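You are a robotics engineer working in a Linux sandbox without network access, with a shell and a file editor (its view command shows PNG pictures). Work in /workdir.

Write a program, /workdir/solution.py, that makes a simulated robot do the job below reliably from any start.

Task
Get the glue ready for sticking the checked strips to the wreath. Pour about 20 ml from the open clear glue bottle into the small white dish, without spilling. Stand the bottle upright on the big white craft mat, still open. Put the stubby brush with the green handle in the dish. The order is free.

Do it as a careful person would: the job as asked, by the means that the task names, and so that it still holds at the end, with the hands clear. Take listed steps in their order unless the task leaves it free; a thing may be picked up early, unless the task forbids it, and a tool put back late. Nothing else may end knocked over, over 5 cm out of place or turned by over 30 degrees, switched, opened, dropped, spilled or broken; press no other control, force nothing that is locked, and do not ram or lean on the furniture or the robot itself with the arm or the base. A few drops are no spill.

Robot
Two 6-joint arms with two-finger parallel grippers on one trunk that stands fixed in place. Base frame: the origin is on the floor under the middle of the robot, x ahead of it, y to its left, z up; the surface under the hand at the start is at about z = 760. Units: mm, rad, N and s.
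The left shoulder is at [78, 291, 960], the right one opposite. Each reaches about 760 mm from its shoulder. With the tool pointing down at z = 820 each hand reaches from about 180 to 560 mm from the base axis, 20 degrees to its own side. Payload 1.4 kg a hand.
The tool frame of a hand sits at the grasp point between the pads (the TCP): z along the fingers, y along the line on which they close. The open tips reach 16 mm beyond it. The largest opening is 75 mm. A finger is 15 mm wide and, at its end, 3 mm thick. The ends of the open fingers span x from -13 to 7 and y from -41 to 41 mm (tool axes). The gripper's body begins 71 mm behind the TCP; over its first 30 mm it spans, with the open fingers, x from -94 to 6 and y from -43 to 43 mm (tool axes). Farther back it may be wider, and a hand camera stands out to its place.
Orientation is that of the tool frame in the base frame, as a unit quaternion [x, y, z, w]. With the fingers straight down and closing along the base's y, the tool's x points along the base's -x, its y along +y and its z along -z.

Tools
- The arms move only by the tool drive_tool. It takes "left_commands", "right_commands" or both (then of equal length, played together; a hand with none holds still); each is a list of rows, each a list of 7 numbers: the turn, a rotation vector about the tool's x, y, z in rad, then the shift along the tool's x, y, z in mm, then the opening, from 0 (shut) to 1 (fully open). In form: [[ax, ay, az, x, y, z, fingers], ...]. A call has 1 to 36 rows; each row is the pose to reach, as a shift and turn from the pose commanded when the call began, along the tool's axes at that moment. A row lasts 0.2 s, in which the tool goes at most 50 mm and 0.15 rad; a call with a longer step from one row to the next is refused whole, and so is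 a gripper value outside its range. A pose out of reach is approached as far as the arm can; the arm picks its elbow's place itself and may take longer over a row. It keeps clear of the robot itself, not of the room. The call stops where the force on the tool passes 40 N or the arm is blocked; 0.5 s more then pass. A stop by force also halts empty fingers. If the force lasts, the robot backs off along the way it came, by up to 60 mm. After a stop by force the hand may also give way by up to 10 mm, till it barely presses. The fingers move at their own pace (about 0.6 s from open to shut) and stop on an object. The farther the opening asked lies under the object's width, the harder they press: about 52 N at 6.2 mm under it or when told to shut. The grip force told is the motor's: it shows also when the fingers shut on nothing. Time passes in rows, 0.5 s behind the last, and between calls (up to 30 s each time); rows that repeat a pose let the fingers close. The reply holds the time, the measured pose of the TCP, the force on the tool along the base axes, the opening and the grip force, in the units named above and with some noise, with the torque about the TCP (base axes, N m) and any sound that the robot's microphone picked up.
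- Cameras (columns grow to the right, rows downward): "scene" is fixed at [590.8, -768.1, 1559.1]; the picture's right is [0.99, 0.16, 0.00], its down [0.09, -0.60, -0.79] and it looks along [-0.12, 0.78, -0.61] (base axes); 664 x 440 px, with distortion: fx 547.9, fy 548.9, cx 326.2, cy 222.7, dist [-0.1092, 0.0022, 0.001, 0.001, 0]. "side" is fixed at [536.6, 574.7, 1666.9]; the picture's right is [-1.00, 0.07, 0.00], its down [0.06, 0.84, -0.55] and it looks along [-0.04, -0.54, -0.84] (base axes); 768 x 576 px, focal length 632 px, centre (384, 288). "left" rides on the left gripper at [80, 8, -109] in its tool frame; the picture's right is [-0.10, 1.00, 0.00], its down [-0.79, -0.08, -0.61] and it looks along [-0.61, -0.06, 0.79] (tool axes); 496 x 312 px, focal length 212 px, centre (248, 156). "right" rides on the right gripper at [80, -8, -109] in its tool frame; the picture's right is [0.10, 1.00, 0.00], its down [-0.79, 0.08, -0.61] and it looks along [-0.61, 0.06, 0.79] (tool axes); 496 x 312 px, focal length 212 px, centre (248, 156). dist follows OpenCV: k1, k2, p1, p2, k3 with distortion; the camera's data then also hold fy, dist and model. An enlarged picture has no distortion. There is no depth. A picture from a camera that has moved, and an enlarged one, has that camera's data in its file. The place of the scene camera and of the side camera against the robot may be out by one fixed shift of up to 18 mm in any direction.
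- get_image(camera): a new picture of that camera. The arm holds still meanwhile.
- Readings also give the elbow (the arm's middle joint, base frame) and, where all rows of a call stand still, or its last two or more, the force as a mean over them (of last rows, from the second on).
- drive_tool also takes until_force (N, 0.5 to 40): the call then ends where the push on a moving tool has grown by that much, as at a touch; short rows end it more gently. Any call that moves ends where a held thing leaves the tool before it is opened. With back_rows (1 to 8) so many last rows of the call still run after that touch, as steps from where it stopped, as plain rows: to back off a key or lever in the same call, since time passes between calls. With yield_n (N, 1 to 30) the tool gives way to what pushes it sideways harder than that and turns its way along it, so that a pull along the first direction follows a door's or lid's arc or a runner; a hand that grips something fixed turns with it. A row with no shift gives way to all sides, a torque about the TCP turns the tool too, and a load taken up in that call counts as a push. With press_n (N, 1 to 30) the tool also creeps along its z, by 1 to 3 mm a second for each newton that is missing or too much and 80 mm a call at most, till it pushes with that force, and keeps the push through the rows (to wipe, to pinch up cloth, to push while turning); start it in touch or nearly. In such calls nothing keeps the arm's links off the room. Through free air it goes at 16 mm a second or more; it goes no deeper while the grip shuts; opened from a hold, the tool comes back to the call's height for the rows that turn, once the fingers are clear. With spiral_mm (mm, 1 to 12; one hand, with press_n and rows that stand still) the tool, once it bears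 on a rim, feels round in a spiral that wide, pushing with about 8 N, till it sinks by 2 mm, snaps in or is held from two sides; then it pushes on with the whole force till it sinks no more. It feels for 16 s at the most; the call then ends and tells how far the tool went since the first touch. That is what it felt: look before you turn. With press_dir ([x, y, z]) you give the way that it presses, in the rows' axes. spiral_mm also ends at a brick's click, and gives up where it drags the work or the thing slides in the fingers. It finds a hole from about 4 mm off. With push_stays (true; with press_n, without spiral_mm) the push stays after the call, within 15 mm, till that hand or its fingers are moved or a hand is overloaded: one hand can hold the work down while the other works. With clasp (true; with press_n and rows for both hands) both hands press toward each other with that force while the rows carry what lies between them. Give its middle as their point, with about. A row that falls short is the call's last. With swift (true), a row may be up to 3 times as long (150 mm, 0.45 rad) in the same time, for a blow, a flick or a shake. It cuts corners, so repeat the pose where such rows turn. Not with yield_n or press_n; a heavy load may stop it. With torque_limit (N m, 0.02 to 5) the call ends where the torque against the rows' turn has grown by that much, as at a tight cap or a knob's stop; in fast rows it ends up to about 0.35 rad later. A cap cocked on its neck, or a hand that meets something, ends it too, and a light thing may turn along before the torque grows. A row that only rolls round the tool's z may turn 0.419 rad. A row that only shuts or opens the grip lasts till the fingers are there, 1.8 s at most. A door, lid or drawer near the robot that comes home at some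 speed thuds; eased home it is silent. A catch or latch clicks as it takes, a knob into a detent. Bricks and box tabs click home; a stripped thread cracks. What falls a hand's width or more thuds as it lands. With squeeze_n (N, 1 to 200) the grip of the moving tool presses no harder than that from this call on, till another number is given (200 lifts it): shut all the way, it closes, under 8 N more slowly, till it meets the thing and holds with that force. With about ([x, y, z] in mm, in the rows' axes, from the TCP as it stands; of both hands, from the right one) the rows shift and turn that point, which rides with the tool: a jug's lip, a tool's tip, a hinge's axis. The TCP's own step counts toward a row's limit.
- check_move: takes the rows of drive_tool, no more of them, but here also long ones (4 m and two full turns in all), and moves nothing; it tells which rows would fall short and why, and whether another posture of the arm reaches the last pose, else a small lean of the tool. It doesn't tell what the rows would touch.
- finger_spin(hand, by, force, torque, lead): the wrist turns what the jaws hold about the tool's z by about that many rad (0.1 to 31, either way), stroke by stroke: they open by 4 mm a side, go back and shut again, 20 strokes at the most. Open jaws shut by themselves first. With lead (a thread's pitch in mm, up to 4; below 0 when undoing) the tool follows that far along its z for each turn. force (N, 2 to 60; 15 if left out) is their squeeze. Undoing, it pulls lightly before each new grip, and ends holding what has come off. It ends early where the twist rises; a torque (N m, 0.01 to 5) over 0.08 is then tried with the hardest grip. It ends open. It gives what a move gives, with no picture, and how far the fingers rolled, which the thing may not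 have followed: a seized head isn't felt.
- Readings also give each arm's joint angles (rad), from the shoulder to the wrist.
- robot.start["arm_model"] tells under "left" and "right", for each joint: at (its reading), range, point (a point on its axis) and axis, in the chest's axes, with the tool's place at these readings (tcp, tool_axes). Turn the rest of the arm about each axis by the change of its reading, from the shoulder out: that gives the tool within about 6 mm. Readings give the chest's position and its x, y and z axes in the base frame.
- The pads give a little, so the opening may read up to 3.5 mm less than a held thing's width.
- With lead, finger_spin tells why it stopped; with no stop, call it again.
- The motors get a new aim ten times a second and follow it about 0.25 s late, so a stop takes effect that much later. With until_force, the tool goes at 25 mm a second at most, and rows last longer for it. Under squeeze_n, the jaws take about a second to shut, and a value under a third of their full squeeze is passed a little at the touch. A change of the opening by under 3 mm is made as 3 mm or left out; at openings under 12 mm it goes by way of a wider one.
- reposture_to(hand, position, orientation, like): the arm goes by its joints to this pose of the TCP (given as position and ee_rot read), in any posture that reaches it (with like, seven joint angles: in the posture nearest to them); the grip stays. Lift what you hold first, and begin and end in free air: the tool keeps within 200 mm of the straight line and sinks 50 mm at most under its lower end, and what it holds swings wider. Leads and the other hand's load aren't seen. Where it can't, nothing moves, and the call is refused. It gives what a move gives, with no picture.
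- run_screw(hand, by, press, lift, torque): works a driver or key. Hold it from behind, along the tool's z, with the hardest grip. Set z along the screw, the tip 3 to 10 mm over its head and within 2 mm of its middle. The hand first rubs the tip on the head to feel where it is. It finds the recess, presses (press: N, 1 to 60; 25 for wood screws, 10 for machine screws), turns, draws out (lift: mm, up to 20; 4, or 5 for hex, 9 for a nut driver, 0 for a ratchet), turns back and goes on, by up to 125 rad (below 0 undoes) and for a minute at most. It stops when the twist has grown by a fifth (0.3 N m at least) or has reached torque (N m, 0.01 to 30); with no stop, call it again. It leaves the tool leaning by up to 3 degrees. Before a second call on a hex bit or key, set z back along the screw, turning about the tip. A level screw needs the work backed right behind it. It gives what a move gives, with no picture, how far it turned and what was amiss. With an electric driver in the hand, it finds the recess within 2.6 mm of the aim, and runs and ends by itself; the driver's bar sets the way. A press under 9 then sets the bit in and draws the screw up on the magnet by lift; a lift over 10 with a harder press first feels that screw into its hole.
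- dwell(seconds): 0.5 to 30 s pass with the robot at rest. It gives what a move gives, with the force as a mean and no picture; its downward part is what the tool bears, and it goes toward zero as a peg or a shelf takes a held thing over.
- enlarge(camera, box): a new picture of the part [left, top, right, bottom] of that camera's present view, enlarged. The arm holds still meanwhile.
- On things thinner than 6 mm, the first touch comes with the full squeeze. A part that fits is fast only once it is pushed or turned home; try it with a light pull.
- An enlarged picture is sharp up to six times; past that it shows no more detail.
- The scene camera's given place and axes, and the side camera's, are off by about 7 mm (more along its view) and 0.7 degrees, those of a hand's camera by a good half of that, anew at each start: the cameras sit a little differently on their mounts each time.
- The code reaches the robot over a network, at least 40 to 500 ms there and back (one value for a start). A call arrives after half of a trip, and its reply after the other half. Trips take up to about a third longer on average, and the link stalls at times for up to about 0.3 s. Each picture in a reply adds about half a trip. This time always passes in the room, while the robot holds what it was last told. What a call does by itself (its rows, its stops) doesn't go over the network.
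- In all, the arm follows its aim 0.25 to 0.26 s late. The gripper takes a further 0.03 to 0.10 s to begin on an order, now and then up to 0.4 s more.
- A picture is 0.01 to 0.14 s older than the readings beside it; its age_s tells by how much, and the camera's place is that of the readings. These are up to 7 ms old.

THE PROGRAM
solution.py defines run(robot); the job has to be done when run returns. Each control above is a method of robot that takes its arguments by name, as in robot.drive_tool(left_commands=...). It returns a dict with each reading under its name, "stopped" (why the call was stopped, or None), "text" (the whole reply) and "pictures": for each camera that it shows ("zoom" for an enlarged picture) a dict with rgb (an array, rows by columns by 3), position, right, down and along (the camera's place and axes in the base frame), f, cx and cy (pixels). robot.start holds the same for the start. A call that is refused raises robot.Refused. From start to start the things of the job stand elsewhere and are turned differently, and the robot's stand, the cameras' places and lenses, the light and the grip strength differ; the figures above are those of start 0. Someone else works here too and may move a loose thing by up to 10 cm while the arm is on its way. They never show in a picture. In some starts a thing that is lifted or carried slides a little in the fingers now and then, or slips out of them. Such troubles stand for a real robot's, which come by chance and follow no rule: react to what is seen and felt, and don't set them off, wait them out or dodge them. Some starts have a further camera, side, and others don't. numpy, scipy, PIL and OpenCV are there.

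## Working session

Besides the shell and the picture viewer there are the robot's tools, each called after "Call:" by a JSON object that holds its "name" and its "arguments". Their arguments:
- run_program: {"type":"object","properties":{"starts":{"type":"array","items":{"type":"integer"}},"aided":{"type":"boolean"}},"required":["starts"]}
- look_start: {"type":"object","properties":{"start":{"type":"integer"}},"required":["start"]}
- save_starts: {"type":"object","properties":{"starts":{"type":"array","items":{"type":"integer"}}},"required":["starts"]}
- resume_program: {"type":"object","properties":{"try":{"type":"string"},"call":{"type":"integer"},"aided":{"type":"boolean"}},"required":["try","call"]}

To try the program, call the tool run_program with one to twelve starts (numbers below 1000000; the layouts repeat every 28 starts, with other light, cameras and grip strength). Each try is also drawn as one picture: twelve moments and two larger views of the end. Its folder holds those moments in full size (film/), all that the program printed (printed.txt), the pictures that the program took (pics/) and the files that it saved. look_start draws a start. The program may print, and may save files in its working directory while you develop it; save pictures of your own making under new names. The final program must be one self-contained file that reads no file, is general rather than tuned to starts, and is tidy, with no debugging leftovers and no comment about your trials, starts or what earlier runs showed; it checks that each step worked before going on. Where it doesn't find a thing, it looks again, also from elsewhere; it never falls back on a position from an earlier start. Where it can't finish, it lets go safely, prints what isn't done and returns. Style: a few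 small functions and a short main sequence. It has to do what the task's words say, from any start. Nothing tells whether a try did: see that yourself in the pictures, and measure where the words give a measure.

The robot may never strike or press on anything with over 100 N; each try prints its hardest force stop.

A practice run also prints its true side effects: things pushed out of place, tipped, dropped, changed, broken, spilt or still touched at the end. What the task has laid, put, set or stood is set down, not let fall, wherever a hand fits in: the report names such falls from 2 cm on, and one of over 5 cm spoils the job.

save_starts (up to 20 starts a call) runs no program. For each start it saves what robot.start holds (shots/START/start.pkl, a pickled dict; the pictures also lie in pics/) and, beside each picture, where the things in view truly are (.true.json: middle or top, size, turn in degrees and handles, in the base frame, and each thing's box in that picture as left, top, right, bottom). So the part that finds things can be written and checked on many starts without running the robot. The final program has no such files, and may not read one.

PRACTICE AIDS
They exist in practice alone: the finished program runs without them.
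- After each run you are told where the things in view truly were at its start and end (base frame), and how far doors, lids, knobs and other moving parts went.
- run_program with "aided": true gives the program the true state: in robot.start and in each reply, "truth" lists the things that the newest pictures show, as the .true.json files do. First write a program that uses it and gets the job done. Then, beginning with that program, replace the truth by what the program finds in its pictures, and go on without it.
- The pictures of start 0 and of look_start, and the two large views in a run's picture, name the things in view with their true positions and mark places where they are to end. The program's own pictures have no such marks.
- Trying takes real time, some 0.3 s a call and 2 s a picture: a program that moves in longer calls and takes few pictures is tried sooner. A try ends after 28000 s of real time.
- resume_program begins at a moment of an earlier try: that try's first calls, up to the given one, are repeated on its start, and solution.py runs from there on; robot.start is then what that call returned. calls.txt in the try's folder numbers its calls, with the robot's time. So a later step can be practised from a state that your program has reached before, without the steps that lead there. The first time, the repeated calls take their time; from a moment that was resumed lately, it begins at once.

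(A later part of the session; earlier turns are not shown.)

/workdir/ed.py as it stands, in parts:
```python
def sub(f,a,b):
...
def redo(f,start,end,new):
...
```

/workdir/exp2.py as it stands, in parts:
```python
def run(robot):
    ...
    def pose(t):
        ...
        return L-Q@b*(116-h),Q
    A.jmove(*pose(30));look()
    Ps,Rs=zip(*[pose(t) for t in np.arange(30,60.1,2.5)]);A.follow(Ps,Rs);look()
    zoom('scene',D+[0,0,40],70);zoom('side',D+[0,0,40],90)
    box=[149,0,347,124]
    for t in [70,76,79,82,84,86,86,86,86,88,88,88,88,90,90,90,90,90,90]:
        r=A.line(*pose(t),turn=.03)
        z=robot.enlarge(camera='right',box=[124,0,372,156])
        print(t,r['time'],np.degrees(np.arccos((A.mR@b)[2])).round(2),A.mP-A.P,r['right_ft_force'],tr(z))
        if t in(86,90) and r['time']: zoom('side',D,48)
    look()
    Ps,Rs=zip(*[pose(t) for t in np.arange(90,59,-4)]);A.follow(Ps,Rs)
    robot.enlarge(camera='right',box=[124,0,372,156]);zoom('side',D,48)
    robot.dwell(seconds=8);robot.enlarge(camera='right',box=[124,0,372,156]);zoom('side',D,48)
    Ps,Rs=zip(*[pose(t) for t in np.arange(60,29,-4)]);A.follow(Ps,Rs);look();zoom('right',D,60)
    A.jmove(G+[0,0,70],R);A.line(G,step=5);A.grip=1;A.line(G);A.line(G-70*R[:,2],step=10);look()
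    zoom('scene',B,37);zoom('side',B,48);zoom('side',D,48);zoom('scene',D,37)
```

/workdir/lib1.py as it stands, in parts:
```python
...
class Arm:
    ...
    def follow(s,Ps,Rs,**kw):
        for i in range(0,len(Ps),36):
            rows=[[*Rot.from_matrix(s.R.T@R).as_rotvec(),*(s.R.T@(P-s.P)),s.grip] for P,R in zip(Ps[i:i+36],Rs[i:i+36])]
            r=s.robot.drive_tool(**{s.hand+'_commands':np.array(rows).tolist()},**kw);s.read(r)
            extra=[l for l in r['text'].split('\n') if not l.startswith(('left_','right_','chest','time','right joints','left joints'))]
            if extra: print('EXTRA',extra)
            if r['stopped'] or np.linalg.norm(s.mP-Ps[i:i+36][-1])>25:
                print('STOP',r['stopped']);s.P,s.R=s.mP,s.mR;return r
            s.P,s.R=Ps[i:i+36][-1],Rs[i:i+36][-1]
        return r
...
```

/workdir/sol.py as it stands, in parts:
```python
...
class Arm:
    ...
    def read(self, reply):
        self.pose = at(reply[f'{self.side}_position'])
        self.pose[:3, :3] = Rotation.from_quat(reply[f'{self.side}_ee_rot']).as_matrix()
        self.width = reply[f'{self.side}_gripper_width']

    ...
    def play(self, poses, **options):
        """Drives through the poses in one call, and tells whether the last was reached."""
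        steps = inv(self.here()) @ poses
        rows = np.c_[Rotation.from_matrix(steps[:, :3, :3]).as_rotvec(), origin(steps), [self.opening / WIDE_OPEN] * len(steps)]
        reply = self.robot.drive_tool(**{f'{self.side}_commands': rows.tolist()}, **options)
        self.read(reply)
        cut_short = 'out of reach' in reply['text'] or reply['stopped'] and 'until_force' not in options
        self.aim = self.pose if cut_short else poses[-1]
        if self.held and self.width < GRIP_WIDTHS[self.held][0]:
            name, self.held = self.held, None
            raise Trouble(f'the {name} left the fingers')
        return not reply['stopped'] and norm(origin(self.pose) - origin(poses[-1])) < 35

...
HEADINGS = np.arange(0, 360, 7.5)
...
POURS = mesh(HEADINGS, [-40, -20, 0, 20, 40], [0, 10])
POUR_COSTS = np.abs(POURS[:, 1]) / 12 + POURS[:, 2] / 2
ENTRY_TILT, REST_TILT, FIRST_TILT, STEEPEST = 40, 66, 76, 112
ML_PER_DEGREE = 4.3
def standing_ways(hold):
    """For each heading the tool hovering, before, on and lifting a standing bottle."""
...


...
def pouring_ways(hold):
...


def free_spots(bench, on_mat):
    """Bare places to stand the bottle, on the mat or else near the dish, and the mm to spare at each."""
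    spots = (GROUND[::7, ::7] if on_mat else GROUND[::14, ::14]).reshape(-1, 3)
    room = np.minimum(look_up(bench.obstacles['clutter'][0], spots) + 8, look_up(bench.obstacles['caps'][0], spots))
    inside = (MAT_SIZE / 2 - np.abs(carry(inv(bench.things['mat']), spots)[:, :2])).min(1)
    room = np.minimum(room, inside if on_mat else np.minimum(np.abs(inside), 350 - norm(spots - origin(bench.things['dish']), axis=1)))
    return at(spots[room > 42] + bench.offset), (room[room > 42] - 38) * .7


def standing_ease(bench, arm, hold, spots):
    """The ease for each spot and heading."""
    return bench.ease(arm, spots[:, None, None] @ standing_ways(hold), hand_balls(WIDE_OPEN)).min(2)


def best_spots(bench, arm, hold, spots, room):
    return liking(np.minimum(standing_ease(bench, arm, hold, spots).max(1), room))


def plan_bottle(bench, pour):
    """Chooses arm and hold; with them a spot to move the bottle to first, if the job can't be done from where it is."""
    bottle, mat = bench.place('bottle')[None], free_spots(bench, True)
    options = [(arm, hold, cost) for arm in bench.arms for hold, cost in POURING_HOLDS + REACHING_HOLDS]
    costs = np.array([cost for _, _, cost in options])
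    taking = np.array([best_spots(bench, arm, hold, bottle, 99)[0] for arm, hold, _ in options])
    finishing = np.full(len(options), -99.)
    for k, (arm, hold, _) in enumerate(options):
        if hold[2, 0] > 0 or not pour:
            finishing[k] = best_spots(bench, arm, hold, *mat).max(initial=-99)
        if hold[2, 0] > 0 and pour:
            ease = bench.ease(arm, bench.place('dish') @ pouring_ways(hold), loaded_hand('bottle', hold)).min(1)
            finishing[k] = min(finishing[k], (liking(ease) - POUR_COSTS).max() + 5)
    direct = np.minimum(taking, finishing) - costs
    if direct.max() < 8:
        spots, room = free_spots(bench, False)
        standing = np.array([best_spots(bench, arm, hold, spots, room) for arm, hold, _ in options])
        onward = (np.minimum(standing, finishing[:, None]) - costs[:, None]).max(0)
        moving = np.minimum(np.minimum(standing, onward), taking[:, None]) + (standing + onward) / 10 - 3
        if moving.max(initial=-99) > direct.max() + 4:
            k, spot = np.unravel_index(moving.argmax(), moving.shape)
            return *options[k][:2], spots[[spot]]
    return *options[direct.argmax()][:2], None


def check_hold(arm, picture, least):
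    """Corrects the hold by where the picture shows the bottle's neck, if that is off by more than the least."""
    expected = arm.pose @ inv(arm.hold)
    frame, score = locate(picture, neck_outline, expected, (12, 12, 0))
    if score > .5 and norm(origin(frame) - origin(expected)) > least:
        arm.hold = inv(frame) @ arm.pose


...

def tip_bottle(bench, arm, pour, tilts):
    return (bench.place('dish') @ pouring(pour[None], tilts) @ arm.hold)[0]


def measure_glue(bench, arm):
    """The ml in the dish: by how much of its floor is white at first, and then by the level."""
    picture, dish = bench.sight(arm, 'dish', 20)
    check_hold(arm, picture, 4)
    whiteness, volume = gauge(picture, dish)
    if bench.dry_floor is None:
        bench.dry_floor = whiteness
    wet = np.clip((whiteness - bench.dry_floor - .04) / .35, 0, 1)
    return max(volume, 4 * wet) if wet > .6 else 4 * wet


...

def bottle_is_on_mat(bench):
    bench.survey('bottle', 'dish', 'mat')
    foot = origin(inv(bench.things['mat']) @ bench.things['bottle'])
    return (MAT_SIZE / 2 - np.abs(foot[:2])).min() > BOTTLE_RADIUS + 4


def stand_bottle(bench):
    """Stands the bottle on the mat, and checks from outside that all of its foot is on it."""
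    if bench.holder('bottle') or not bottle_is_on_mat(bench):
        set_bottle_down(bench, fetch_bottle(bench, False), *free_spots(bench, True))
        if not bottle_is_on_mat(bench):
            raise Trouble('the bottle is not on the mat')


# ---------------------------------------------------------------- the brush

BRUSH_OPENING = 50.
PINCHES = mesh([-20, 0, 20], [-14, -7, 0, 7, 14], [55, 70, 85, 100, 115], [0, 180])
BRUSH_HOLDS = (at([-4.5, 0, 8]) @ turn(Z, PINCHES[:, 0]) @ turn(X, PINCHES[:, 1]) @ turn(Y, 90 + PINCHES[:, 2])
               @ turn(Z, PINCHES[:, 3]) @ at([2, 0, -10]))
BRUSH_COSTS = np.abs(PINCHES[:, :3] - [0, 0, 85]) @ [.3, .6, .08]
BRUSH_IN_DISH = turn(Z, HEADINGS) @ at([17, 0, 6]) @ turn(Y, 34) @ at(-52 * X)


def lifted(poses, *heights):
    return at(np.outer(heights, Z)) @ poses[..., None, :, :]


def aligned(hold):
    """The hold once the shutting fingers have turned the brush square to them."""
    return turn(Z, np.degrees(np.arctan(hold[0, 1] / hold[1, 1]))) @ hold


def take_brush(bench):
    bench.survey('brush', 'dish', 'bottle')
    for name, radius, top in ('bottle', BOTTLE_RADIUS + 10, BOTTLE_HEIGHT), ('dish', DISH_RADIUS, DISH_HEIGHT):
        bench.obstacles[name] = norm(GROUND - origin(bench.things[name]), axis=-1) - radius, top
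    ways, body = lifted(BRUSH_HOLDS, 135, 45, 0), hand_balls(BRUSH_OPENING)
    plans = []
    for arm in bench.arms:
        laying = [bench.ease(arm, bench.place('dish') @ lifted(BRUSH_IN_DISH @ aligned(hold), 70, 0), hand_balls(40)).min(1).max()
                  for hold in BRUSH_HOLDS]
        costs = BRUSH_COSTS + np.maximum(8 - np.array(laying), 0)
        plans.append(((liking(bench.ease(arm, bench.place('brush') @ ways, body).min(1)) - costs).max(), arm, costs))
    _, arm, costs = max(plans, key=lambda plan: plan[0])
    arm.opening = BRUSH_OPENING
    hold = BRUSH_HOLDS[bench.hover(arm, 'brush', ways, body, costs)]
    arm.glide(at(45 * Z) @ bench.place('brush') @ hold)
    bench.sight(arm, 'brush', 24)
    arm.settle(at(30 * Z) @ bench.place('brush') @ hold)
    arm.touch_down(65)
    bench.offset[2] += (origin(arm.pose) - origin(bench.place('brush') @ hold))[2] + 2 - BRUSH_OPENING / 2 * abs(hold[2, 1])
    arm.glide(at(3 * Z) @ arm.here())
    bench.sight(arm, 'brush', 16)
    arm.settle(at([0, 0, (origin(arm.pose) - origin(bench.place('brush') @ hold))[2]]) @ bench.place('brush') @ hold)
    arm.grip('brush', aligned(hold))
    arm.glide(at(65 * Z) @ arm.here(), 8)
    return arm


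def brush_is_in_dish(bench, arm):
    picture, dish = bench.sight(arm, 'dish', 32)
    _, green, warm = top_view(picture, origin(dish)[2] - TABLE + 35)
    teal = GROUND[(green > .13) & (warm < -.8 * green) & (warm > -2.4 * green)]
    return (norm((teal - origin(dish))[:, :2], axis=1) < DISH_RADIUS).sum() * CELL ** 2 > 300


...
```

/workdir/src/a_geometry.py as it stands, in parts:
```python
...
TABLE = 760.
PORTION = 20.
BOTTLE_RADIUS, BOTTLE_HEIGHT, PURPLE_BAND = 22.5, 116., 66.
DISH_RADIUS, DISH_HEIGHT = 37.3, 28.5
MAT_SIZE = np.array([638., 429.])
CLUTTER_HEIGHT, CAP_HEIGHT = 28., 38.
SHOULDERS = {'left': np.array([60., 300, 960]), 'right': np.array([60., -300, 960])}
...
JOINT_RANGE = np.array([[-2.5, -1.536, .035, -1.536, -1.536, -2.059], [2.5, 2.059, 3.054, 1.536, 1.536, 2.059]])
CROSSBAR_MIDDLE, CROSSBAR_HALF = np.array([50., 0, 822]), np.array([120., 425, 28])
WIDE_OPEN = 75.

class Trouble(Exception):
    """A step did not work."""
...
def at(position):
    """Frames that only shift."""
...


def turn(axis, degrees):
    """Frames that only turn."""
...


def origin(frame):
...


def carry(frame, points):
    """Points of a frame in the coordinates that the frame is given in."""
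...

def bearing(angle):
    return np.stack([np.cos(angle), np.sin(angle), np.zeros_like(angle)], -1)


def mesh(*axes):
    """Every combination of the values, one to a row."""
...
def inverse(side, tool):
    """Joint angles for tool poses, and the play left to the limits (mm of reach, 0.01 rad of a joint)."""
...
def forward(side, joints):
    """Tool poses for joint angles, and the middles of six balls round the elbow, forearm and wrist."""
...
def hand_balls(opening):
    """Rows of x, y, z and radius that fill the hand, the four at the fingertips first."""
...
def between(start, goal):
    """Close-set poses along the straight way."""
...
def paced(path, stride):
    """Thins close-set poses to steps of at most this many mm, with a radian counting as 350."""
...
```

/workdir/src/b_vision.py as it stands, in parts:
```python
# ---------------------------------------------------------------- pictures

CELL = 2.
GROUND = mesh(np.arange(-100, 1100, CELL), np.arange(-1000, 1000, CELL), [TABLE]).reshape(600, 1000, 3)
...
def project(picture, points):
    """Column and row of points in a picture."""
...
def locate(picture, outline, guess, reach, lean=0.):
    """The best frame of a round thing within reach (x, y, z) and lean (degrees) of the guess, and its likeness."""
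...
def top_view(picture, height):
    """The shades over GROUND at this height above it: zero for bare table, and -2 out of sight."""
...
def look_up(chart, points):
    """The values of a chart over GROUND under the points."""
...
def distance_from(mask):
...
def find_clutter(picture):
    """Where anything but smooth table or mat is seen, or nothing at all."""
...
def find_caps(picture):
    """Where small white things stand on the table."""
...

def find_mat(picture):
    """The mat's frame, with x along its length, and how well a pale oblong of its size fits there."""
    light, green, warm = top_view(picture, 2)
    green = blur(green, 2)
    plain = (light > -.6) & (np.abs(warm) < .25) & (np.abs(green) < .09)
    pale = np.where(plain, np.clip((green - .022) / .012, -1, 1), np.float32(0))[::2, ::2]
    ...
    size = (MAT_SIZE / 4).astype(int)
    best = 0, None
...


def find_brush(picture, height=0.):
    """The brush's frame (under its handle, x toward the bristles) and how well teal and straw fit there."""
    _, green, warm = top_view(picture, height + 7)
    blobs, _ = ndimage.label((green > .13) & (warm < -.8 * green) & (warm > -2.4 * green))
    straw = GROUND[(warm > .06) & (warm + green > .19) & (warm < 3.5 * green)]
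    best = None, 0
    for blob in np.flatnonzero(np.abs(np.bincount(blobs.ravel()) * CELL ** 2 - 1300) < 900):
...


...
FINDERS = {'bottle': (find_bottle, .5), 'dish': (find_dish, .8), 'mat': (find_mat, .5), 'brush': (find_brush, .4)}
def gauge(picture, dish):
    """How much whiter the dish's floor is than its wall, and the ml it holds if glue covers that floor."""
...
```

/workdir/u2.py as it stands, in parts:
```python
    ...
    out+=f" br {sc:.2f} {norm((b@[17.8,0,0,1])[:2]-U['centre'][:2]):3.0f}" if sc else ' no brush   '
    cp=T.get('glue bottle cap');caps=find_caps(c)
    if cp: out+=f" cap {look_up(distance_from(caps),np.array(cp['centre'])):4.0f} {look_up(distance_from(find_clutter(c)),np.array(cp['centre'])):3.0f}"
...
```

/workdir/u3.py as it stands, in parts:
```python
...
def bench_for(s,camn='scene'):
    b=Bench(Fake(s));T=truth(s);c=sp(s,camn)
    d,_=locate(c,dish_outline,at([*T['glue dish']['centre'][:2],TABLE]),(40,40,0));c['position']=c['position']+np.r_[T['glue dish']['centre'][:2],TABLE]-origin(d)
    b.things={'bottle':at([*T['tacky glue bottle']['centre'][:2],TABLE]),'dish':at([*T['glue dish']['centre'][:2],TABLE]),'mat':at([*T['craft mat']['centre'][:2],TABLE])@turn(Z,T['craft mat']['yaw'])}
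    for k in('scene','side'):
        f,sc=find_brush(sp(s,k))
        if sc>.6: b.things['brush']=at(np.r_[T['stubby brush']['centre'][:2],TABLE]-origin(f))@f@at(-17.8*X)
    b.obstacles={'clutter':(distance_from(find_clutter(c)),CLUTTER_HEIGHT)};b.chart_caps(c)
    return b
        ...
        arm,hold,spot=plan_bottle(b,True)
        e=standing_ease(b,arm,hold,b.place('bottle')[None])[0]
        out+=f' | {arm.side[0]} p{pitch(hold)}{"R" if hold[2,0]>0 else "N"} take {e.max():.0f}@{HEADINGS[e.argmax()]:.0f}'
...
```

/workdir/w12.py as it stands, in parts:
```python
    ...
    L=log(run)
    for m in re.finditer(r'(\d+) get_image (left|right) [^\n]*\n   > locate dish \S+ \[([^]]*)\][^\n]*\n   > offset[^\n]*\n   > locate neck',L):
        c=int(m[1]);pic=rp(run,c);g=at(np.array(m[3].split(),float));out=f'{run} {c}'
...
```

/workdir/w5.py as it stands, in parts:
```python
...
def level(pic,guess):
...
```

```bash
cd /workdir && cat > e1.py <<'EOF'
from ed import *
sub('a_geometry.py',"CROSSBAR_MIDDLE, CROSSBAR_HALF = np.array([50., 0, 822]), np.array([120., 425, 28])\nWIDE_OPEN = 75.","CROSSBAR_MIDDLE, CROSSBAR_HALF = np.array([50., 0, 827]), np.array([120., 438, 33])\nWIDE_OPEN, SAG = 75., 6.")
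sub('b_vision.py','''def find_brush(picture, height=0.):
    """The brush's frame (under its handle, x toward the bristles) and how well teal and straw fit there."""
    _, green, warm = top_view(picture, height + 7)
    blobs, _ = ndimage.label((green > .13) & (warm < -.8 * green) & (warm > -2.4 * green))
    straw = GROUND[(warm > .06) & (warm + green > .19) & (warm < 3.5 * green)]
''','''def brush_colours(picture, height):
    """Where the teal of the brush's handle is seen, and where the straw of its bristles."""
    _, green, warm = top_view(picture, height)
    return (green > .13) & (warm < -.8 * green) & (warm > -2.4 * green), (warm > .06) & (warm + green > .19) & (warm < 3.5 * green)


def find_brush(picture, height=0.):
    """The brush's frame (under its handle, x toward the bristles) and how well its colours fit there."""
    teal, straw = brush_colours(picture, height + 7)
    blobs, straw = ndimage.label(teal)[0], GROUND[straw]
''')
EOF
python3 e1.py && cat > src/c_arm.py <<'EOF'
# ---------------------------------------------------------------- the arms and what they have seen

GRIP_WIDTHS = {'bottle': (34, 50), 'brush': (8, 36)}
THING_BALLS = {'bottle': np.array([[0, 0, 20, 23], [0, 0, 50, 23], [0, 0, 80, 22], [0, 0, 106, 12]]),
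               'brush': np.array([[-8, 0, 7, 14], [18, 0, 7, 14], [42, 0, 7, 14]]),
               'dish': np.c_[DISH_RADIUS * bearing(np.arange(12) * np.pi / 6) + DISH_HEIGHT * Z, np.ones(12)]}


def loaded_hand(name, hold):
    thing = THING_BALLS[name]
    return np.vstack([hand_balls(GRIP_WIDTHS[name][1] - 5), np.c_[carry(inv(hold), thing[:, :3]), thing[:, 3]]])


def liking(ease):
    """More ease is better, but ever less so."""
    return np.minimum(ease, 25 * np.tanh(ease / 25))


class Arm:
    """One arm: its measured pose, the pose it was last told, what it holds, and the poses it could not reach."""

    def __init__(self, robot, side):
        self.robot, self.side = robot, side
        self.opening, self.held, self.hold, self.taken_at, self.balks = WIDE_OPEN, None, None, None, []
        self.read(robot.start)
        self.aim, picture = self.pose, robot.start['pictures'][side]
        self.camera = {**picture, 'position': origin(inv(self.pose) @ at(picture['position'])),
                       **{axis: picture[axis] @ self.pose[:3, :3] for axis in ('right', 'down', 'along')}}

    def read(self, reply):
        self.pose = at(reply[f'{self.side}_position'])
        self.pose[:3, :3] = Rotation.from_quat(reply[f'{self.side}_ee_rot']).as_matrix()
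        self.width = reply[f'{self.side}_gripper_width']

    def here(self):
        """The measured place with the told axes; starting every move from it takes out the sag."""
        return at(origin(self.pose) - origin(self.aim)) @ self.aim

    def play(self, poses, **options):
        """Drives through the poses in one call, and tells whether the last was reached."""
        steps = inv(self.here()) @ poses
        rows = np.c_[Rotation.from_matrix(steps[:, :3, :3]).as_rotvec(), origin(steps), [self.opening / WIDE_OPEN] * len(steps)]
        reply = self.robot.drive_tool(**{f'{self.side}_commands': rows.tolist()}, **options)
        self.read(reply)
        miss, limited = inv(poses[-1]) @ self.pose, 'out of reach' in reply['text']
        astray = Rotation.from_matrix(miss[:3, :3]).magnitude() > np.radians(4) and not limited
        self.aim = self.pose if 'until_force' not in options and (reply['stopped'] or astray) else poses[-1]
        if self.held and self.width < GRIP_WIDTHS[self.held][0]:
            name, self.held = self.held, None
            raise Trouble(f'the {name} left the fingers')
        arrived = not reply['stopped'] and norm(origin(miss)) < (16 if limited else 50)
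        if limited and not arrived and not reply['stopped']:
            self.balks.append(poses[-1])
        return arrived

    def follow(self, path, stride):
        poses = paced(path, stride)
        for part in np.array_split(poses, len(poses) // 25 + 1):
            if not self.play(part):
                raise Trouble(f'the {self.side} arm was held up')

    def glide(self, goal, stride=15):
        self.follow(between(self.here(), goal), stride)

    def settle(self, goal, tolerance, stride=10):
        """Goes straight to the goal and nudges the tool till the readings agree."""
        for _ in range(4):
            self.glide(goal, stride)
            if norm(origin(self.pose) - origin(goal)) < tolerance:
                return

    def rise(self, height):
        """Lifts a lower tool straight up to this height over the table, as far as the arm can."""
        lack = TABLE + height - origin(self.pose)[2]
        if lack > 20:
            self.play(paced(between(self.here(), at(lack * Z) @ self.here()), 12))

    def touch_down(self, depth):
        """Lowers the tool, by this depth at most, till it bears on something twice at the same height."""
        start, sunk, force = self.here(), -np.inf, 6
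        while (origin(start) - origin(self.pose))[2] > sunk + 2.5:
            sunk = (origin(start) - origin(self.pose))[2]
            if sunk > depth:
                raise Trouble('nothing was felt under the hand')
            self.play(paced(between(self.here(), at(-max(depth, sunk + 45) * Z) @ start), 4), until_force=force)
            force = 9

    def open(self, opening=WIDE_OPEN):
        self.opening, self.held = opening, None
        self.play(self.here()[None])

    def grip(self, name, hold):
        self.opening = 0
        self.play(self.here()[None], squeeze_n=25)
        narrowest, widest = GRIP_WIDTHS[name]
        if not narrowest < self.width < widest:
            raise Trouble(f'the fingers missed the {name}')
        self.held, self.hold, self.taken_at = name, hold, self.here()

    def look(self):
        return self.robot.get_image(camera=self.side)['pictures'][self.side]

    def body(self):
        """Balls that fill the hand and what it holds."""
        return loaded_hand(self.held, self.hold) if self.held else hand_balls(self.opening)


class Bench:
    """The robot and its chart of the table. The hands find the charted things shifted by the offset."""

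    def __init__(self, robot):
        self.robot = robot
        self.arms = [Arm(robot, side) for side in SHOULDERS]
        self.things, self.obstacles, self.offset = {}, {}, np.zeros(3)
        self.poured, self.dry_floor, self.lookout, self.thorough = 0., None, None, False

    def place(self, name):
        return at(self.offset) @ self.things[name]

    def ease(self, arm, tools, body, floor=-50):
        """The mm that each tool pose leaves to the joints' limits, the robot, the table and what is on it."""
        joints, play = inverse(arm.side, tools)
        for balk in arm.balks:
            play = np.minimum(play, norm((tools - balk) @ [0, 0, 100, 1], axis=-1) - 30)
        within = play > 0
        if not within.any():
            return play - 20
        centres = np.hstack([carry(tools[within], body[:, :3]), forward(arm.side, joints[within])[1]])
        radii = np.r_[body[:, 3], 34, 40, 42, 34, 34, 45]
        fingertips, forearm = np.arange(len(radii)) < 4, np.arange(len(radii)) >= len(radii) - 3
        outside = np.abs(centres - CROSSBAR_MIDDLE) - CROSSBAR_HALF
        charted = centres - self.offset
        height = charted[..., 2] - TABLE
        gaps = [norm(np.maximum(outside, 0), axis=-1), height - floor, height + 50 * fingertips]
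        gaps += [norm((centres - shoulder)[..., :2], axis=-1) - 50 + 500 * forearm for shoulder in SHOULDERS.values()]
        for name, (distance, top) in self.obstacles.items():
            above = height - top + 70 * fingertips * (name == 'clutter')
            gaps.append(np.hypot(look_up(distance, charted), np.maximum(above, 0)))
        gaps = np.vstack([(np.array(gaps) - radii).min(-1), 1.5 * play[within]])
        play = play - 20
        play[within] = -4 * np.logaddexp.reduce(-gaps / 4)
        return play

    def view(self, arm, name, tools):
        """The share of the thing that the hand camera would see from each tool pose."""
        marks, body = carry(inv(tools) @ self.place(name), THING_BALLS[name][:, :3]), arm.body()
        middle = np.array([arm.camera['cx'], arm.camera['cy']])
        seen = (np.abs(project(arm.camera, marks) - middle) < middle - 16).all(-1)
        for share in np.linspace(.3, 1, 20):
            points = arm.camera['position'] + share * (marks - arm.camera['position'])
            seen &= (norm(points[..., None, :] - body[:, :3], axis=-1) > body[:, 3]).all(-1)
            seen &= (np.abs(carry(tools, points) - CROSSBAR_MIDDLE) > CROSSBAR_HALF).any(-1)
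        return seen.mean(-1)

    def viewpoint(self, arm, name, near):
        """The tool pose round about this one that shows the thing best."""
        shifts = mesh(np.arange(-60, 61, 15), np.arange(-60, 61, 15), [0, 20])
        tools = at(shifts) @ near
        safety = 3 * np.minimum(self.ease(arm, tools, arm.body()), 10)
        return tools[(80 * self.view(arm, name, tools) + safety - norm(shifts, axis=1) / 3).argmax()]

    def travel(self, arm, goal):
        """Takes the tool to the goal by the joints, bending the way round whatever is near."""
        share = np.linspace(0, 1, 241)[:, None, None]
        bulges = np.random.default_rng(0).normal(size=(500, 6)) * np.linspace(0, .7, 500)[:, None]
        start, end = inverse(arm.side, arm.here())[0], inverse(arm.side, goal)[0]
        ways = start + share * (end - start) + 4 * share * (1 - share) * bulges
        tools = forward(arm.side, ways[::10])[0]
        ease = self.ease(arm, tools, arm.body(), CAP_HEIGHT if arm.held else BOTTLE_HEIGHT)
        if arm.held == 'bottle':
            ease = np.minimum(ease, 3 * (58 - np.degrees(np.arccos(np.clip((tools @ inv(arm.hold))[..., 2, 2], -1, 1)))))
        slack = 100 * share[::10, 0]
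        lack = (np.minimum(np.minimum(ease[0] + slack, ease[-1] + slack[::-1]), 30) - ease).max(0)
        best = (lack + 8 * norm(bulges, axis=1)).argmin()
        if lack[best] > 25:
            raise Trouble(f'the {arm.side} arm has no clear way')
        arm.follow(forward(arm.side, ways[:, best])[0], 25 if arm.held else 36)

    def park(self, arm):
        """Swings an empty arm up and back beside its shoulder, out of the cameras' sight."""
        rest = forward(arm.side, np.array([1.9 * np.sign(SHOULDERS[arm.side][1]), -.2, 2, 1.15, 0, 0]))[0]
        if not arm.held and norm(origin(arm.pose) - origin(rest)) > 40:
            arm.rise(180)
            self.travel(arm, rest)

    def fixed_views(self):
        for arm in self.arms:
            self.park(arm)
        for camera in sorted({'scene', 'side'} & set(self.robot.start['pictures'])):
            yield self.robot.get_image(camera=camera)['pictures'][camera]

    def hand_views(self):
        for arm in self.arms:
            outward = np.sign(SHOULDERS[arm.side][1])
            for yaw in [] if arm.held else [.9, .2, -.5]:
                self.travel(arm, forward(arm.side, np.array([outward * yaw, .15, 1.35, 1.4, 0, 0]))[0])
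                yield arm.look()
            self.park(arm)

    def survey(self, *names):
        """Finds the things and charts the table, with the hand cameras too if the fixed ones aren't sure."""
        pictures, frames, sureness = [], [], []
        for views in self.fixed_views, self.hand_views:
            for picture in views():
                found = [FINDERS[name][0](picture) for name in names]
                pictures.append(picture)
                frames.append([frame for frame, _ in found])
                sureness.append([score / FINDERS[name][1] for name, (_, score) in zip(names, found)])
                if min(sureness[-1]) > 1.25 and not self.thorough:
                    break
            missing = [name for name, sure in zip(names, np.max(sureness, 0)) if sure < 1]
            if not missing and not self.thorough:
                break
        for arm in self.arms:
            self.park(arm)
        if missing:
            raise Trouble(f'the {missing[0]} was not found')
        main = np.min(sureness, 1).argmax()
        self.things = {name: frames[main if sureness[main][k] >= 1 else np.argmax(sureness, 0)[k]][k] for k, name in enumerate(names)}
        self.offset = SAG * Z
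        self.obstacles = {'clutter': (distance_from(find_clutter(pictures[main])), CLUTTER_HEIGHT)}
        self.chart_caps(pictures[main])

    def chart_caps(self, picture):
        caps = find_caps(picture)
        for name, middle, radius in ('bottle', 0, 25), ('dish', 0, 45), ('brush', 18, 38):
            if name in self.things:
                caps &= norm(GROUND - origin(self.things[name] @ at(middle * X)), axis=-1) > radius
        known = self.obstacles.get('caps', (np.inf,))[0]
        self.obstacles['caps'] = np.minimum(known, distance_from(caps) - 5), CAP_HEIGHT

    def sight(self, arm, name, reach):
        """Finds a thing again with the hand camera; gives the picture and the thing's frame in it."""
        picture, expected = arm.look(), self.place(name)
        if name == 'brush':
            frame, score = find_brush(picture, self.offset[2])
        else:
            frame, score = locate(picture, bottle_outline if name == 'bottle' else dish_outline, expected, (reach, reach, 24), 7)
        least, anchor = {'bottle': (.55, PURPLE_BAND), 'dish': (.65, DISH_HEIGHT), 'brush': (.2, 0)}[name]
        if score < least or norm(origin(frame) - origin(expected)) > 1.5 * reach:
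            raise Trouble(f'the {name} is not where it was seen')
        self.offset = self.offset + origin(frame @ at(anchor * Z)) - origin(expected @ at(anchor * Z))
        if name == 'bottle':
            self.offset[2] = np.clip(self.offset[2], SAG - 10, SAG + 16)
        if name == 'brush':
            self.things[name] = at(-self.offset) @ frame
        if not arm.held and reach > 40:
            self.chart_caps({**picture, 'position': picture['position'] - self.offset})
        return picture, frame

    def hover(self, arm, name, ways, body, cost=0):
        """Of the ways (option, stage, pose in the thing's frame) takes the easiest to its first stage, and looks."""
        choice = None
        for _ in range(4):
            tools = self.place(name) @ ways
            ease = self.ease(arm, tools, body).min(1)
            merit = liking(ease) + 10 * self.view(arm, name, tools[:, 0]) - cost
            if choice is not None and (ease[choice] > 12 or merit[choice] > merit.max() - 3):
                break
            choice = merit.argmax()
            if ease[choice] < -12:
                raise Trouble(f'the {name} is out of reach')
            self.travel(arm, self.viewpoint(arm, name, tools[choice, 0]))
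            self.sight(arm, name, 52)
        return choice


EOF
cat > e2.py <<'EOF'
from ed import *
redo('d_steps.py','def free_spots','def best_spots','''def free_spots(bench, on_mat):
    """Bare places on the chart to stand the bottle, on the mat or else near the dish, and the mm to spare at each."""
    spots = (GROUND[::7, ::7] if on_mat else GROUND[::14, ::14]).reshape(-1, 3)
    room = np.minimum(look_up(bench.obstacles['clutter'][0], spots) + 8, look_up(bench.obstacles['caps'][0], spots))
    inside = (MAT_SIZE / 2 - np.abs(carry(inv(bench.things['mat']), spots)[:, :2])).min(1)
    from_dish = norm(spots - origin(bench.things['dish']), axis=1)
    room = np.min([room, from_dish - 45, inside if on_mat else np.minimum(np.abs(inside), 350 - from_dish)], 0)
    return at(spots[room > 42]), (room[room > 42] - 38) * .7


def standing_ease(bench, arm, hold, spots):
    """The ease for each spot and heading."""
    return bench.ease(arm, at(bench.offset) @ spots[:, None, None] @ standing_ways(hold), hand_balls(WIDE_OPEN)).min(2)


''')
sub('d_steps.py',"bottle, mat = bench.place('bottle')[None], free_spots","bottle, mat = bench.things['bottle'][None], free_spots")
redo('d_steps.py','def check_hold','def tip_bottle','''def check_hold(arm, picture, least=0):
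    """Corrects the hold if the picture shows the bottle's mouth aside by more than the least, and tells whether it did."""
    expected = arm.pose @ inv(arm.hold)
    frame, score = locate(picture, bottle_outline, expected, (12, 8, 24), 7)
    slid = score > .6 and norm(origin(inv(expected) @ frame @ at(BOTTLE_HEIGHT * Z))[:2]) > least
    if slid:
        arm.hold = inv(frame) @ arm.pose
    return slid


def take_bottle(bench, arm, hold):
    ways = standing_ways(hold)
    _, before, grasp, _ = ways[bench.hover(arm, 'bottle', ways, hand_balls(WIDE_OPEN))]
    for height in 40, 0:
        arm.glide(at(height * Z) @ bench.place('bottle') @ before)
        bench.sight(arm, 'bottle', 24)
    arm.glide(bench.place('bottle') @ before)
    arm.settle(bench.place('bottle') @ grasp, 4)
    arm.grip('bottle', hold)
    check_hold(arm, arm.look())
    arm.glide(at(65 * Z) @ arm.here(), 8)


def set_bottle_down(bench, arm, spots, room):
    """Stands the bottle on the easiest of the spots, and sees it upright there before leaving."""
    ease, room = liking(standing_ease(bench, arm, arm.hold, spots)), liking(room)[:, None]
    if ease.max(initial=-99) < -12:
        raise Trouble('no place for the bottle is within reach')
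    spot, heading = np.unravel_index((np.minimum(ease, room) + (ease + room) / 4).argmax(), ease.shape)
    bench.things['bottle'] = spots[spot]
    bench.travel(arm, bench.place('bottle') @ standing_ways(arm.hold)[heading, 3])
    check_hold(arm, arm.look(), 3)
    hovering, before, grasp, _ = bench.place('bottle') @ standing_ways(arm.hold)[heading]
    arm.glide(at(30 * Z) @ grasp, 8)
    arm.touch_down(70)
    arm.open()
    landing = at(origin(arm.pose) - origin(grasp))
    bench.offset = bench.offset + origin(landing)
    arm.glide(landing @ before, 8)
    arm.glide(landing @ hovering)
    bench.sight(arm, 'bottle', 24)


def fetch_bottle(bench, pour):
    """Finds the bottle, moves it within reach if need be, and takes it; gives the arm that holds it."""
    for _ in range(3):
        bench.survey('bottle', 'dish', 'mat')
        arm, hold, spot = plan_bottle(bench, pour)
        take_bottle(bench, arm, hold)
        if spot is None:
            return arm
        set_bottle_down(bench, arm, spot, np.zeros(1))
    raise Trouble('the bottle could not be brought within reach')


''')
redo('d_steps.py','def measure_glue','def bottle_is_on_mat','''def measure_glue(bench, picture, dish):
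    """The ml in the dish: by how much of its floor is white at first, and then by the level."""
    whiteness, volume = gauge(picture, dish)
    if bench.dry_floor is None:
        bench.dry_floor = whiteness
    wet = np.clip((whiteness - bench.dry_floor - .04) / .35, 0, 1)
    return max(volume, 4 * wet) if wet > .3 or bench.poured > 4 else 4 * wet


def further_tilt(gain, lacking):
    """Degrees to add for the next dip. A dip gives about a 36th of the square of the ml that lie above the lip."""
    wanted = min(lacking, 1 + lacking / 2.5, 5)
    return (gain + min(6 * (np.sqrt(wanted) - np.sqrt(gain)), .75 * lacking)) / ML_PER_DEGREE


def pour_glue(bench):
    """Tips the bottle over the dish in short dips, and measures the glue in the dish after each."""
    arm = fetch_bottle(bench, True)
    pour = POURS[bench.hover(arm, 'dish', pouring_ways(arm.hold), arm.body(), POUR_COSTS)]
    arm.glide(tip_bottle(bench, arm, pour, [ENTRY_TILT])[0])
    arm.follow(tip_bottle(bench, arm, pour, np.linspace(ENTRY_TILT, REST_TILT, 99)), 18)
    picture, dish = bench.sight(arm, 'dish', 24)
    check_hold(arm, picture)
    tilt, bench.poured = FIRST_TILT, measure_glue(bench, picture, dish)
    while bench.poured < PORTION - 1.3 and tilt < STEEPEST:
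        dip = np.r_[np.linspace(REST_TILT, tilt, 9)[1:], [tilt] * 15, np.linspace(tilt, REST_TILT - 4, 9)[1:], REST_TILT]
        if not arm.play(tip_bottle(bench, arm, pour, dip)):
            raise Trouble('the pour was held up')
        picture, dish = bench.sight(arm, 'dish', 24)
        gain = max(measure_glue(bench, picture, dish) - bench.poured, 0)
        bench.poured += gain
        tilt += further_tilt(gain, max(PORTION - bench.poured, 0)) - 3 * check_hold(arm, picture, 3)
    arm.follow(tip_bottle(bench, arm, pour, np.linspace(REST_TILT, ENTRY_TILT, 99)), 18)
    if bench.poured < PORTION - 3:
        raise Trouble(f'only {bench.poured:.0f} ml came out')


''')
redo('d_steps.py','def stand_bottle','# ---------------------------------------------------------------- the brush','''def stand_bottle(bench):
    """Stands the bottle on the mat, and checks from outside that all of its foot is on it."""
    arm = next((arm for arm in bench.arms if arm.held == 'bottle'), None)
    if arm or not bottle_is_on_mat(bench):
        set_bottle_down(bench, arm or fetch_bottle(bench, False), *free_spots(bench, True))
        if not bottle_is_on_mat(bench):
            raise Trouble('the bottle is not on the mat')


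''')
redo('d_steps.py','def take_brush',None,'''def plan_brush(bench, arm):
    """How good this arm's best hold on the brush is, and what each hold costs by the time it is in the dish."""
    laying = [bench.ease(arm, bench.place('dish') @ lifted(BRUSH_IN_DISH @ aligned(hold), 70, 0), hand_balls(40)).min(1).max()
              for hold in BRUSH_HOLDS]
    costs = BRUSH_COSTS + np.maximum(8 - np.array(laying), 0)
    taking = bench.ease(arm, bench.place('brush') @ BRUSH_WAYS, hand_balls(BRUSH_OPENING)).min(1)
    return (liking(taking) - costs).max(), arm, costs


def take_brush(bench):
    """Finds the brush, feels for the table on both sides of its handle, and lifts it; gives the arm that holds it."""
    bench.survey('brush', 'dish', 'bottle')
    for name, radius, top in ('bottle', BOTTLE_RADIUS + 10, BOTTLE_HEIGHT), ('dish', DISH_RADIUS, DISH_HEIGHT):
        bench.obstacles[name] = norm(GROUND - origin(bench.things[name]), axis=-1) - radius, top
    _, arm, costs = max((plan_brush(bench, arm) for arm in bench.arms), key=lambda plan: plan[0])
    arm.opening = BRUSH_OPENING
    hold = BRUSH_HOLDS[bench.hover(arm, 'brush', BRUSH_WAYS, arm.body(), costs)]
    arm.glide(at(45 * Z) @ bench.place('brush') @ hold)
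    bench.sight(arm, 'brush', 24)
    arm.settle(at(28 * Z) @ bench.place('brush') @ hold, 2.5)
    arm.touch_down(65)
    height = (origin(arm.pose) - origin(bench.place('brush') @ hold))[2]
    bench.offset[2] += height + 2 - BRUSH_OPENING / 2 * abs(hold[2, 1])
    arm.glide(at(3 * Z) @ arm.here())
    bench.sight(arm, 'brush', 16)
    arm.settle(at((origin(arm.pose) - origin(bench.place('brush') @ hold)) * Z) @ bench.place('brush') @ hold, 4)
    arm.grip('brush', aligned(hold))
    arm.glide(at(65 * Z) @ arm.here(), 8)
    return arm


def lay_brush(bench, arm):
    """Lays the brush in the dish, bristles in the glue and handle on the rim."""
    ways = lifted(BRUSH_IN_DISH @ arm.hold, 70, 0)
    _, lying = ways[bench.hover(arm, 'dish', ways, hand_balls(40))]
    arm.glide(bench.viewpoint(arm, 'dish', at(40 * Z) @ bench.place('dish') @ lying))
    bench.sight(arm, 'dish', 24)
    bench.lookout = arm, at(100 * Z) @ bench.place('dish') @ lying
    arm.settle(at(36 * Z) @ bench.place('dish') @ lying, 4)
    arm.glide(at(14 * Z) @ bench.place('dish') @ lying, 6)
    arm.settle(at(3 * Z) @ bench.place('dish') @ lying, 3, 4)
    arm.open(BRUSH_OPENING)
    arm.glide(at(45 * Z) @ arm.here(), 6)
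    arm.rise(160)


def brush_is_in_dish(bench):
    """Whether the handle shows within the dish's rim, seen from above."""
    arm, above = bench.lookout
    bench.travel(arm, bench.viewpoint(arm, 'dish', above))
    picture, dish = arm.look(), bench.place('dish')
    frame, score = locate(picture, dish_outline, dish, (40, 40, 8), 4)
    rim = origin((frame if score > .7 else dish) @ at(DISH_HEIGHT * Z))
    teal = GROUND[brush_colours(picture, rim[2] - TABLE)[0]]
    return (norm((teal - rim)[:, :2], axis=1) < DISH_RADIUS - 4).sum() * CELL ** 2 > 120


def put_brush(bench):
    if not (bench.lookout and brush_is_in_dish(bench)):
        bench.lookout = None
        lay_brush(bench, take_brush(bench))
        if not brush_is_in_dish(bench):
            raise Trouble('the brush is not in the dish')


''')
sub('d_steps.py','''BRUSH_IN_DISH = turn(Z, HEADINGS) @ at([17, 0, 6]) @ turn(Y, 34) @ at(-52 * X)


def lifted(poses, *heights):
    return at(np.outer(heights, Z)) @ poses[..., None, :, :]
''','''BRUSH_WAYS = lifted(BRUSH_HOLDS, 135, 45, 0)
BRUSH_IN_DISH = turn(Z, HEADINGS) @ at([17, 0, 6]) @ turn(Y, 34) @ at(-52 * X)
''')
sub('a_geometry.py','''def bearing(angle):''','''def lifted(poses, *heights):
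    """Each of the poses at each of the heights above it."""
    return at(np.outer(heights, Z)) @ poses[..., None, :, :]


def bearing(angle):''')
EOF
python3 e2.py && cat > src/e_main.py <<'EOF'
# ---------------------------------------------------------------- the job

def put_back(bench, arm):
    """Brings a tipped bottle back up, and sets what the arm holds down where it was taken from."""
    if arm.held == 'bottle':
        axis = (arm.pose @ inv(arm.hold))[:3, 2]
        upright = turn(np.cross(axis, Z), max(np.degrees(np.arccos(min(axis[2], 1))) - ENTRY_TILT, 0))
        arm.play(paced(between(arm.here(), at(origin(arm.pose) + 40 * Z) @ upright @ at(-origin(arm.pose)) @ arm.here()), 20))
    arm.rise(130)
    bench.travel(arm, at(65 * Z) @ arm.taken_at)
    arm.glide(at(25 * Z) @ arm.taken_at, 8)
    arm.touch_down(60)


def clear_hands(bench):
    """Leaves both hands empty, open and parked."""
    for arm in bench.arms:
        if arm.held:
            put_back(bench, arm)
        if not arm.opening:
            arm.open(BRUSH_OPENING if arm.width < GRIP_WIDTHS['bottle'][0] else WIDE_OPEN)
        bench.park(arm)
        arm.opening = WIDE_OPEN


def attempt(bench, step):
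    """Tries a step till it works, five times at most, clearing the hands after each mishap."""
    for count in range(5):
        bench.thorough = count > 2
        try:
            step(bench)
            return True
        except (Trouble, bench.robot.Refused) as trouble:
            print(f'{step.__name__}: {trouble}')
            if step is not clear_hands:
                attempt(bench, clear_hands)
    return False


def run(robot):
    bench = Bench(robot)
    for step in pour_glue, stand_bottle, put_brush, clear_hands:
        if not attempt(bench, step):
            print('Not done:', step.__name__.replace('_', ' '))
    print(f'The dish holds about {bench.poured:.1f} ml of glue.')
EOF
cat > dev.py <<'EOF'


# ---- development logging
import time as _time, traceback as _tb, builtins as _bi, re as _re
np.set_printoptions(precision=1, suppress=True, linewidth=200)
_log = []
def _l(*a, end='\n'): _log.append(' '.join(map(str, a)) + end)
def print(*a): _bi.print(*a); _l(*a)
class _Spy:
    def __init__(s, robot): s._r = robot; s.start = robot.start; s.n = 0; s.Refused = robot.Refused; s.t = 0; s.last = {}
    def __getattr__(s, name):
        def call(**kw):
            r = getattr(s._r, name)(**kw); s.n += 1; s.t = r.get('time', s.t)
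            if name == 'drive_tool':
                side = [k for k in kw if k.endswith('_commands')][0][:-9]
                extra = [l for l in r['text'].split('\n') if l and not l.startswith(('left_', 'right_', 'chest', 'time', 'right joints', 'left joints'))]
                extra = [_re.sub(r'stopped in row (\d+) .*changed by as much.*', r'STOP\1', e).replace('hand out of reach, approached as far as the arm can', 'LIMIT') for e in extra]
                _l(f"{s.n} t{s.t:.0f} {side[0]} {len(kw[side+'_commands'])}r", np.array(r[side+'_position']).round().astype(int), 'F', np.array(r[side+'_ft_force']).round().astype(int), 'w', r[side+'_gripper_width'], *[f'{k[:5]}={v}' for k, v in kw.items() if 'commands' not in k], *[e[:200] for e in extra], end='')
            else:
                tr = {t['name']: t for t in r.get('truth', [])}
                now = {n: f"{n.split()[-1]}{np.array(tr[n]['centre']).astype(int)}/{tr[n]['yaw']:.0f}/{tr[n]['tilt']}" for n in ('tacky glue bottle', 'glue dish', 'stubby brush', 'glue bottle cap', 'craft mat') if n in tr}
                _l(f"{s.n} {name} {kw.get('camera')}", *[v for n, v in now.items() if s.last.get(n) != v or name == 'enlarge' and 'cap' not in n]); s.last.update(now)
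            return r
        return call
_play = Arm.play
def _p(s, poses, **kw):
    try: return _play(s, poses, **kw)
    finally: _l(' err', (origin(s.pose) - origin(poses[-1])).round().astype(int), f"{np.degrees(Rotation.from_matrix(s.pose[:3,:3].T@poses[-1][:3,:3]).magnitude()):.1f}d")
Arm.play = _p
def _d(f): return 'None' if f is None else f"{origin(f)} lean{np.degrees(f[:2,2])} yaw{np.degrees(np.arctan2(f[1,0],f[0,0])):.0f}"
def _wrap(name, show):
    fn = globals()[name]
    def w(*a, **k):
        out = fn(*a, **k); _l('>', name, show(out, *a)); return out
    w.__name__ = name; globals()[name] = w
_wrap('locate', lambda o, p, ol, g, *a: f"{ol.__name__[:-8]} {o[1]:.2f} {_d(o[0])}")
_wrap('find_brush', lambda o, *a: f"{o[1]:.2f} {_d(o[0])}")
_wrap('find_mat', lambda o, *a: f"{o[1]:.2f} {_d(o[0])}")
_wrap('gauge', lambda o, *a: f'{o[0]:.2f} {o[1]:.1f}')
_wrap('measure_glue', lambda o, *a: f'{o:.1f} ml')
_wrap('check_hold', lambda o, arm, *a: f'{o} grip at {origin(arm.hold)} pitch {np.degrees(np.arcsin(-arm.hold[2,2])):.1f}')
_wrap('brush_is_in_dish', lambda o, *a: f'{o}')
_wrap('bottle_is_on_mat', lambda o, b: f"{o} inside {(MAT_SIZE / 2 - np.abs(origin(inv(b.things['mat']) @ b.things['bottle'])[:2])).min():.0f}")
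_wrap('plan_bottle', lambda o, *a: f"{o[0].side} pitch {np.degrees(np.arcsin(-o[1][2,2])):.0f} camup {o[1][2,0]>0} {None if o[2] is None else origin(o[2])}")
FINDERS.update(brush=(find_brush, FINDERS['brush'][1]), mat=(find_mat, FINDERS['mat'][1]))
_tip = tip_bottle
def tip_bottle(b, a, pour, tilts):
    if 1 < len(tilts) < 40: _l('> tip', pour, f'{max(tilts):.1f} x{sum(np.array(tilts)==max(tilts))}')
    return _tip(b, a, pour, tilts)
_sight = Bench.sight
def _s(s, arm, name, reach):
    o = _sight(s, arm, name, reach); _l('> offset', s.offset, f'view {s.view(arm, name, arm.pose[None])[0]:.2f}'); return o
Bench.sight = _s
_hover = Bench.hover
def _h(s, arm, name, ways, body, cost=0):
    k = _hover(s, arm, name, ways, body, cost); _l('> hover', name, arm.side, k, PINCHES[k] if name == 'brush' else '', 'ease', s.ease(arm, s.place(name) @ ways[k], body)); return k
Bench.hover = _h
_run = run
def run(robot):
    spy = _Spy(robot)
    def zoom(name, r, half):
        for camn in ('side', 'scene'):
            c = spy.start['pictures'].get(camn); T = {t['name']: t for t in r.get('truth', [])}
            if c is None or name not in T: continue
            u, v = project(c, np.array(T[name]['centre'])); H, W = c['rgb'].shape[:2]; h = half * H / 440; w = h * W / H
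            u = np.clip(u, w, W - w); v = np.clip(v, h, H - h); _l('zoom', name)
            spy.enlarge(camera=camn, box=[int(u - w), int(v - h), int(u + w), int(v + h)])
    try:
        zoom('tacky glue bottle', robot.start, 37)
        _run(spy)
        if 'truth' in robot.start:
            r = spy.get_image(camera='scene'); zoom('tacky glue bottle', r, 37); zoom('glue dish', r, 37)
    except Exception: print(_tb.format_exc())
    open('log.txt', 'w').write(_re.sub(r' +', ' ', ''.join(_log)).replace('[ ', '[').replace(' ]', ']').replace(' lean[0. 0.]', ''))
EOF
./mk.sh; python3 -m pyflakes sol.py 2>/dev/null; python3 - <<'EOF'
import re
s=open('u3.py').read()
s=s.replace("b.place('bottle')[None]","b.things['bottle'][None]").replace("b.chart_caps(c)","b.chart_caps(c);b.offset=SAG*Z")
open('u3.py','w').write(s)
EOF
nproc; (for g in "0 1 2 3 4 5 6" "7 8 9 10 11 12 13" "14 15 16 17 18 19 20" "21 22 23 24 25 26 27"; do python3 u3.py $g > v/u3_${g%% *}.txt 2>&1 & done; wait); cat v/u3_0.txt v/u3_7.txt v/u3_14.txt v/u3_21.txt | sed -E 's/ +/ /g'
```

```text
2
 0 B[ 399. -186.] D[399. 126.] | r p50R take 10@292 pour 20 [142.5 20. 0. ] put [ 628. -160.]@315 10 room 60 n321 1.1s
 1 B[ 358. -175.] D[473. -27.] | l p54R take 13@240 pour 20 [67.5 20. 0. ] put [628. 302.]@60 16 room 60 n329 1.3s
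 2 B[369. -86.] D[350. 129.] | l p50R take 24@240 pour 20 [172.5 0. 0. ] put [600. 204.]@52 28 room 80 n214 1.1s
 3 B[730. -48.] D[438. -5.] | r p26N take 14@22 to [348. 148.] 24 | l p46R take 29@45 pour 20 [225. -20. 0.] put [544. 316.]@292 28 room 89 n210 6.0s
 4 B[ 358. -217.] D[425. 6.] | r p46R take 23@300 pour 16 [127.5 0. 0. ] put [ 600. -132.]@315 23 room 82 n265 1.5s
 5 B[ 371. -169.] D[288. 101.] | r p54R take 19@105 pour 14 [307.5 0. 0. ] put [586. -90.]@322 17 room 68 n292 1.3s
 6 B[361. -59.] D[392. 84.] | l p54R take 15@240 pour 20 [202.5 0. 0. ] put [628. 302.]@60 15 room 60 n322 0.9s
 7 B[ 296. -213.] D[325. 53.] | r p58R take 19@90 pour 17 [277.5 0. 0. ] put [ 586. -202.]@308 30 room 68 n226 1.3s
 8 B[ 323. -273.] D[417. 22.] | r p58R take 26@300 pour 18 [180. 20. 0.] put [ 558. -188.]@308 36 room 90 n343 2.0s
 9 B[429. 190.] D[211. 163.] | l p50R take 14@60 pour 11 [ 90. -40. 0.] put [250. 540.]@105 30 room 83 n303 2.9s
10 B[ 431. -223.] D[ 412. -104.] | r p58R take 20@315 pour 16 [210. 0. 0.] put [ 572. -188.]@308 30 room 94 n238 1.6s
11 B[ 400. -322.] D[422. 25.] | r p50R take 26@278 pour 19 [172.5 20. 0. ] put [ 600. -202.]@308 29 room 82 n243 1.3s
12 B[ 411. -243.] D[344. 83.] | r p42R take 13@90 pour 20 [292.5 -20. 0. ] put [ 628. -146.]@315 14 room 60 n207 0.6s
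13 B[ 400. -291.] D[314. 115.] | r p54R take 22@300 pour 19 [307.5 -20. 0. ] put [ 586. -146.]@315 25 room 68 n312 1.0s
14 B[ 456. -138.] D[351. 66.] | l p42N take 46@338 to [376. 232.] 57 | l p42R take 22@285 pour 18 [52.5 0. 0. ] put [642. 288.]@60 17 room 74 n331 6.3s
15 B[ 417. -203.] D[382. 127.] | r p46R take 16@292 pour 16 [315. -20. 0.] put [ 628. -160.]@315 12 room 60 n287 1.3s
16 B[ 323. -224.] D[465. 8.] | r p58R take 21@292 pour 17 [270. -20. 0.] put [ 586. -146.]@315 23 room 68 n214 1.2s
17 B[391. -60.] D[297. 69.] | l p50R take 25@248 pour 16 [127.5 0. 0. ] put [600. 260.]@60 32 room 82 n252 1.4s
18 B[ 149. -473.] D[ 348. -180.] | r p58R take 1@52 pour 17 [270. 0. 0.] put [ 362. -566.]@255 37 room 87 n310 6.0s
19 B[642. -16.] D[513. 41.] | r p33N take 32@15 to [348. 120.] 38 | l p50R take 31@45 pour 20 [75. 20. 0.] put [544. 316.]@292 34 room 89 n323 3.9s
20 B[ 386. -240.] D[378. -46.] | r p58R take 23@285 pour 17 [135. 0. 0.] put [ 586. -146.]@315 23 room 68 n310 1.0s
21 B[ 146. -470.] D[ 378. -195.] | r p58R take -2@52 pour 17 [255. 0. 0.] put [ 362. -566.]@255 37 room 87 n272 5.5s
22 B[640. -29.] D[487. -63.] | r p42N take 29@22 to [320. 92.] 48 | l p50R take 24@255 pour 18 [82.5 40. 0. ] put [544. 316.]@292 33 room 89 n266 4.2s
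23 B[ 395. -262.] D[422. 32.] | r p54R take 27@285 pour 20 [142.5 20. 0. ] put [ 600. -202.]@308 24 room 74 n298 1.3s
24 B[387. 185.] D[223. 222.] | l p50R take 23@60 pour 17 [ 97.5 -20. 0. ] put [516. 260.]@285 31 room 80 n228 2.5s
25 B[ 283. -106.] D[371. 67.] | l p54R take 20@240 pour 19 [172.5 0. 0. ] put [600. 274.]@60 30 room 82 n297 1.7s
26 B[306. -24.] D[348. 143.] | r p54R take 33@128 pour 18 [165. 20. 0.] put [558. -76.]@322 26 room 90 n227 1.3s
27 B[377. 274.] D[240. 203.] | l p58R take 22@270 pour 17 [ 90. -20. 0.] put [292. 582.]@112 41 room 95 n323 1.3s
```

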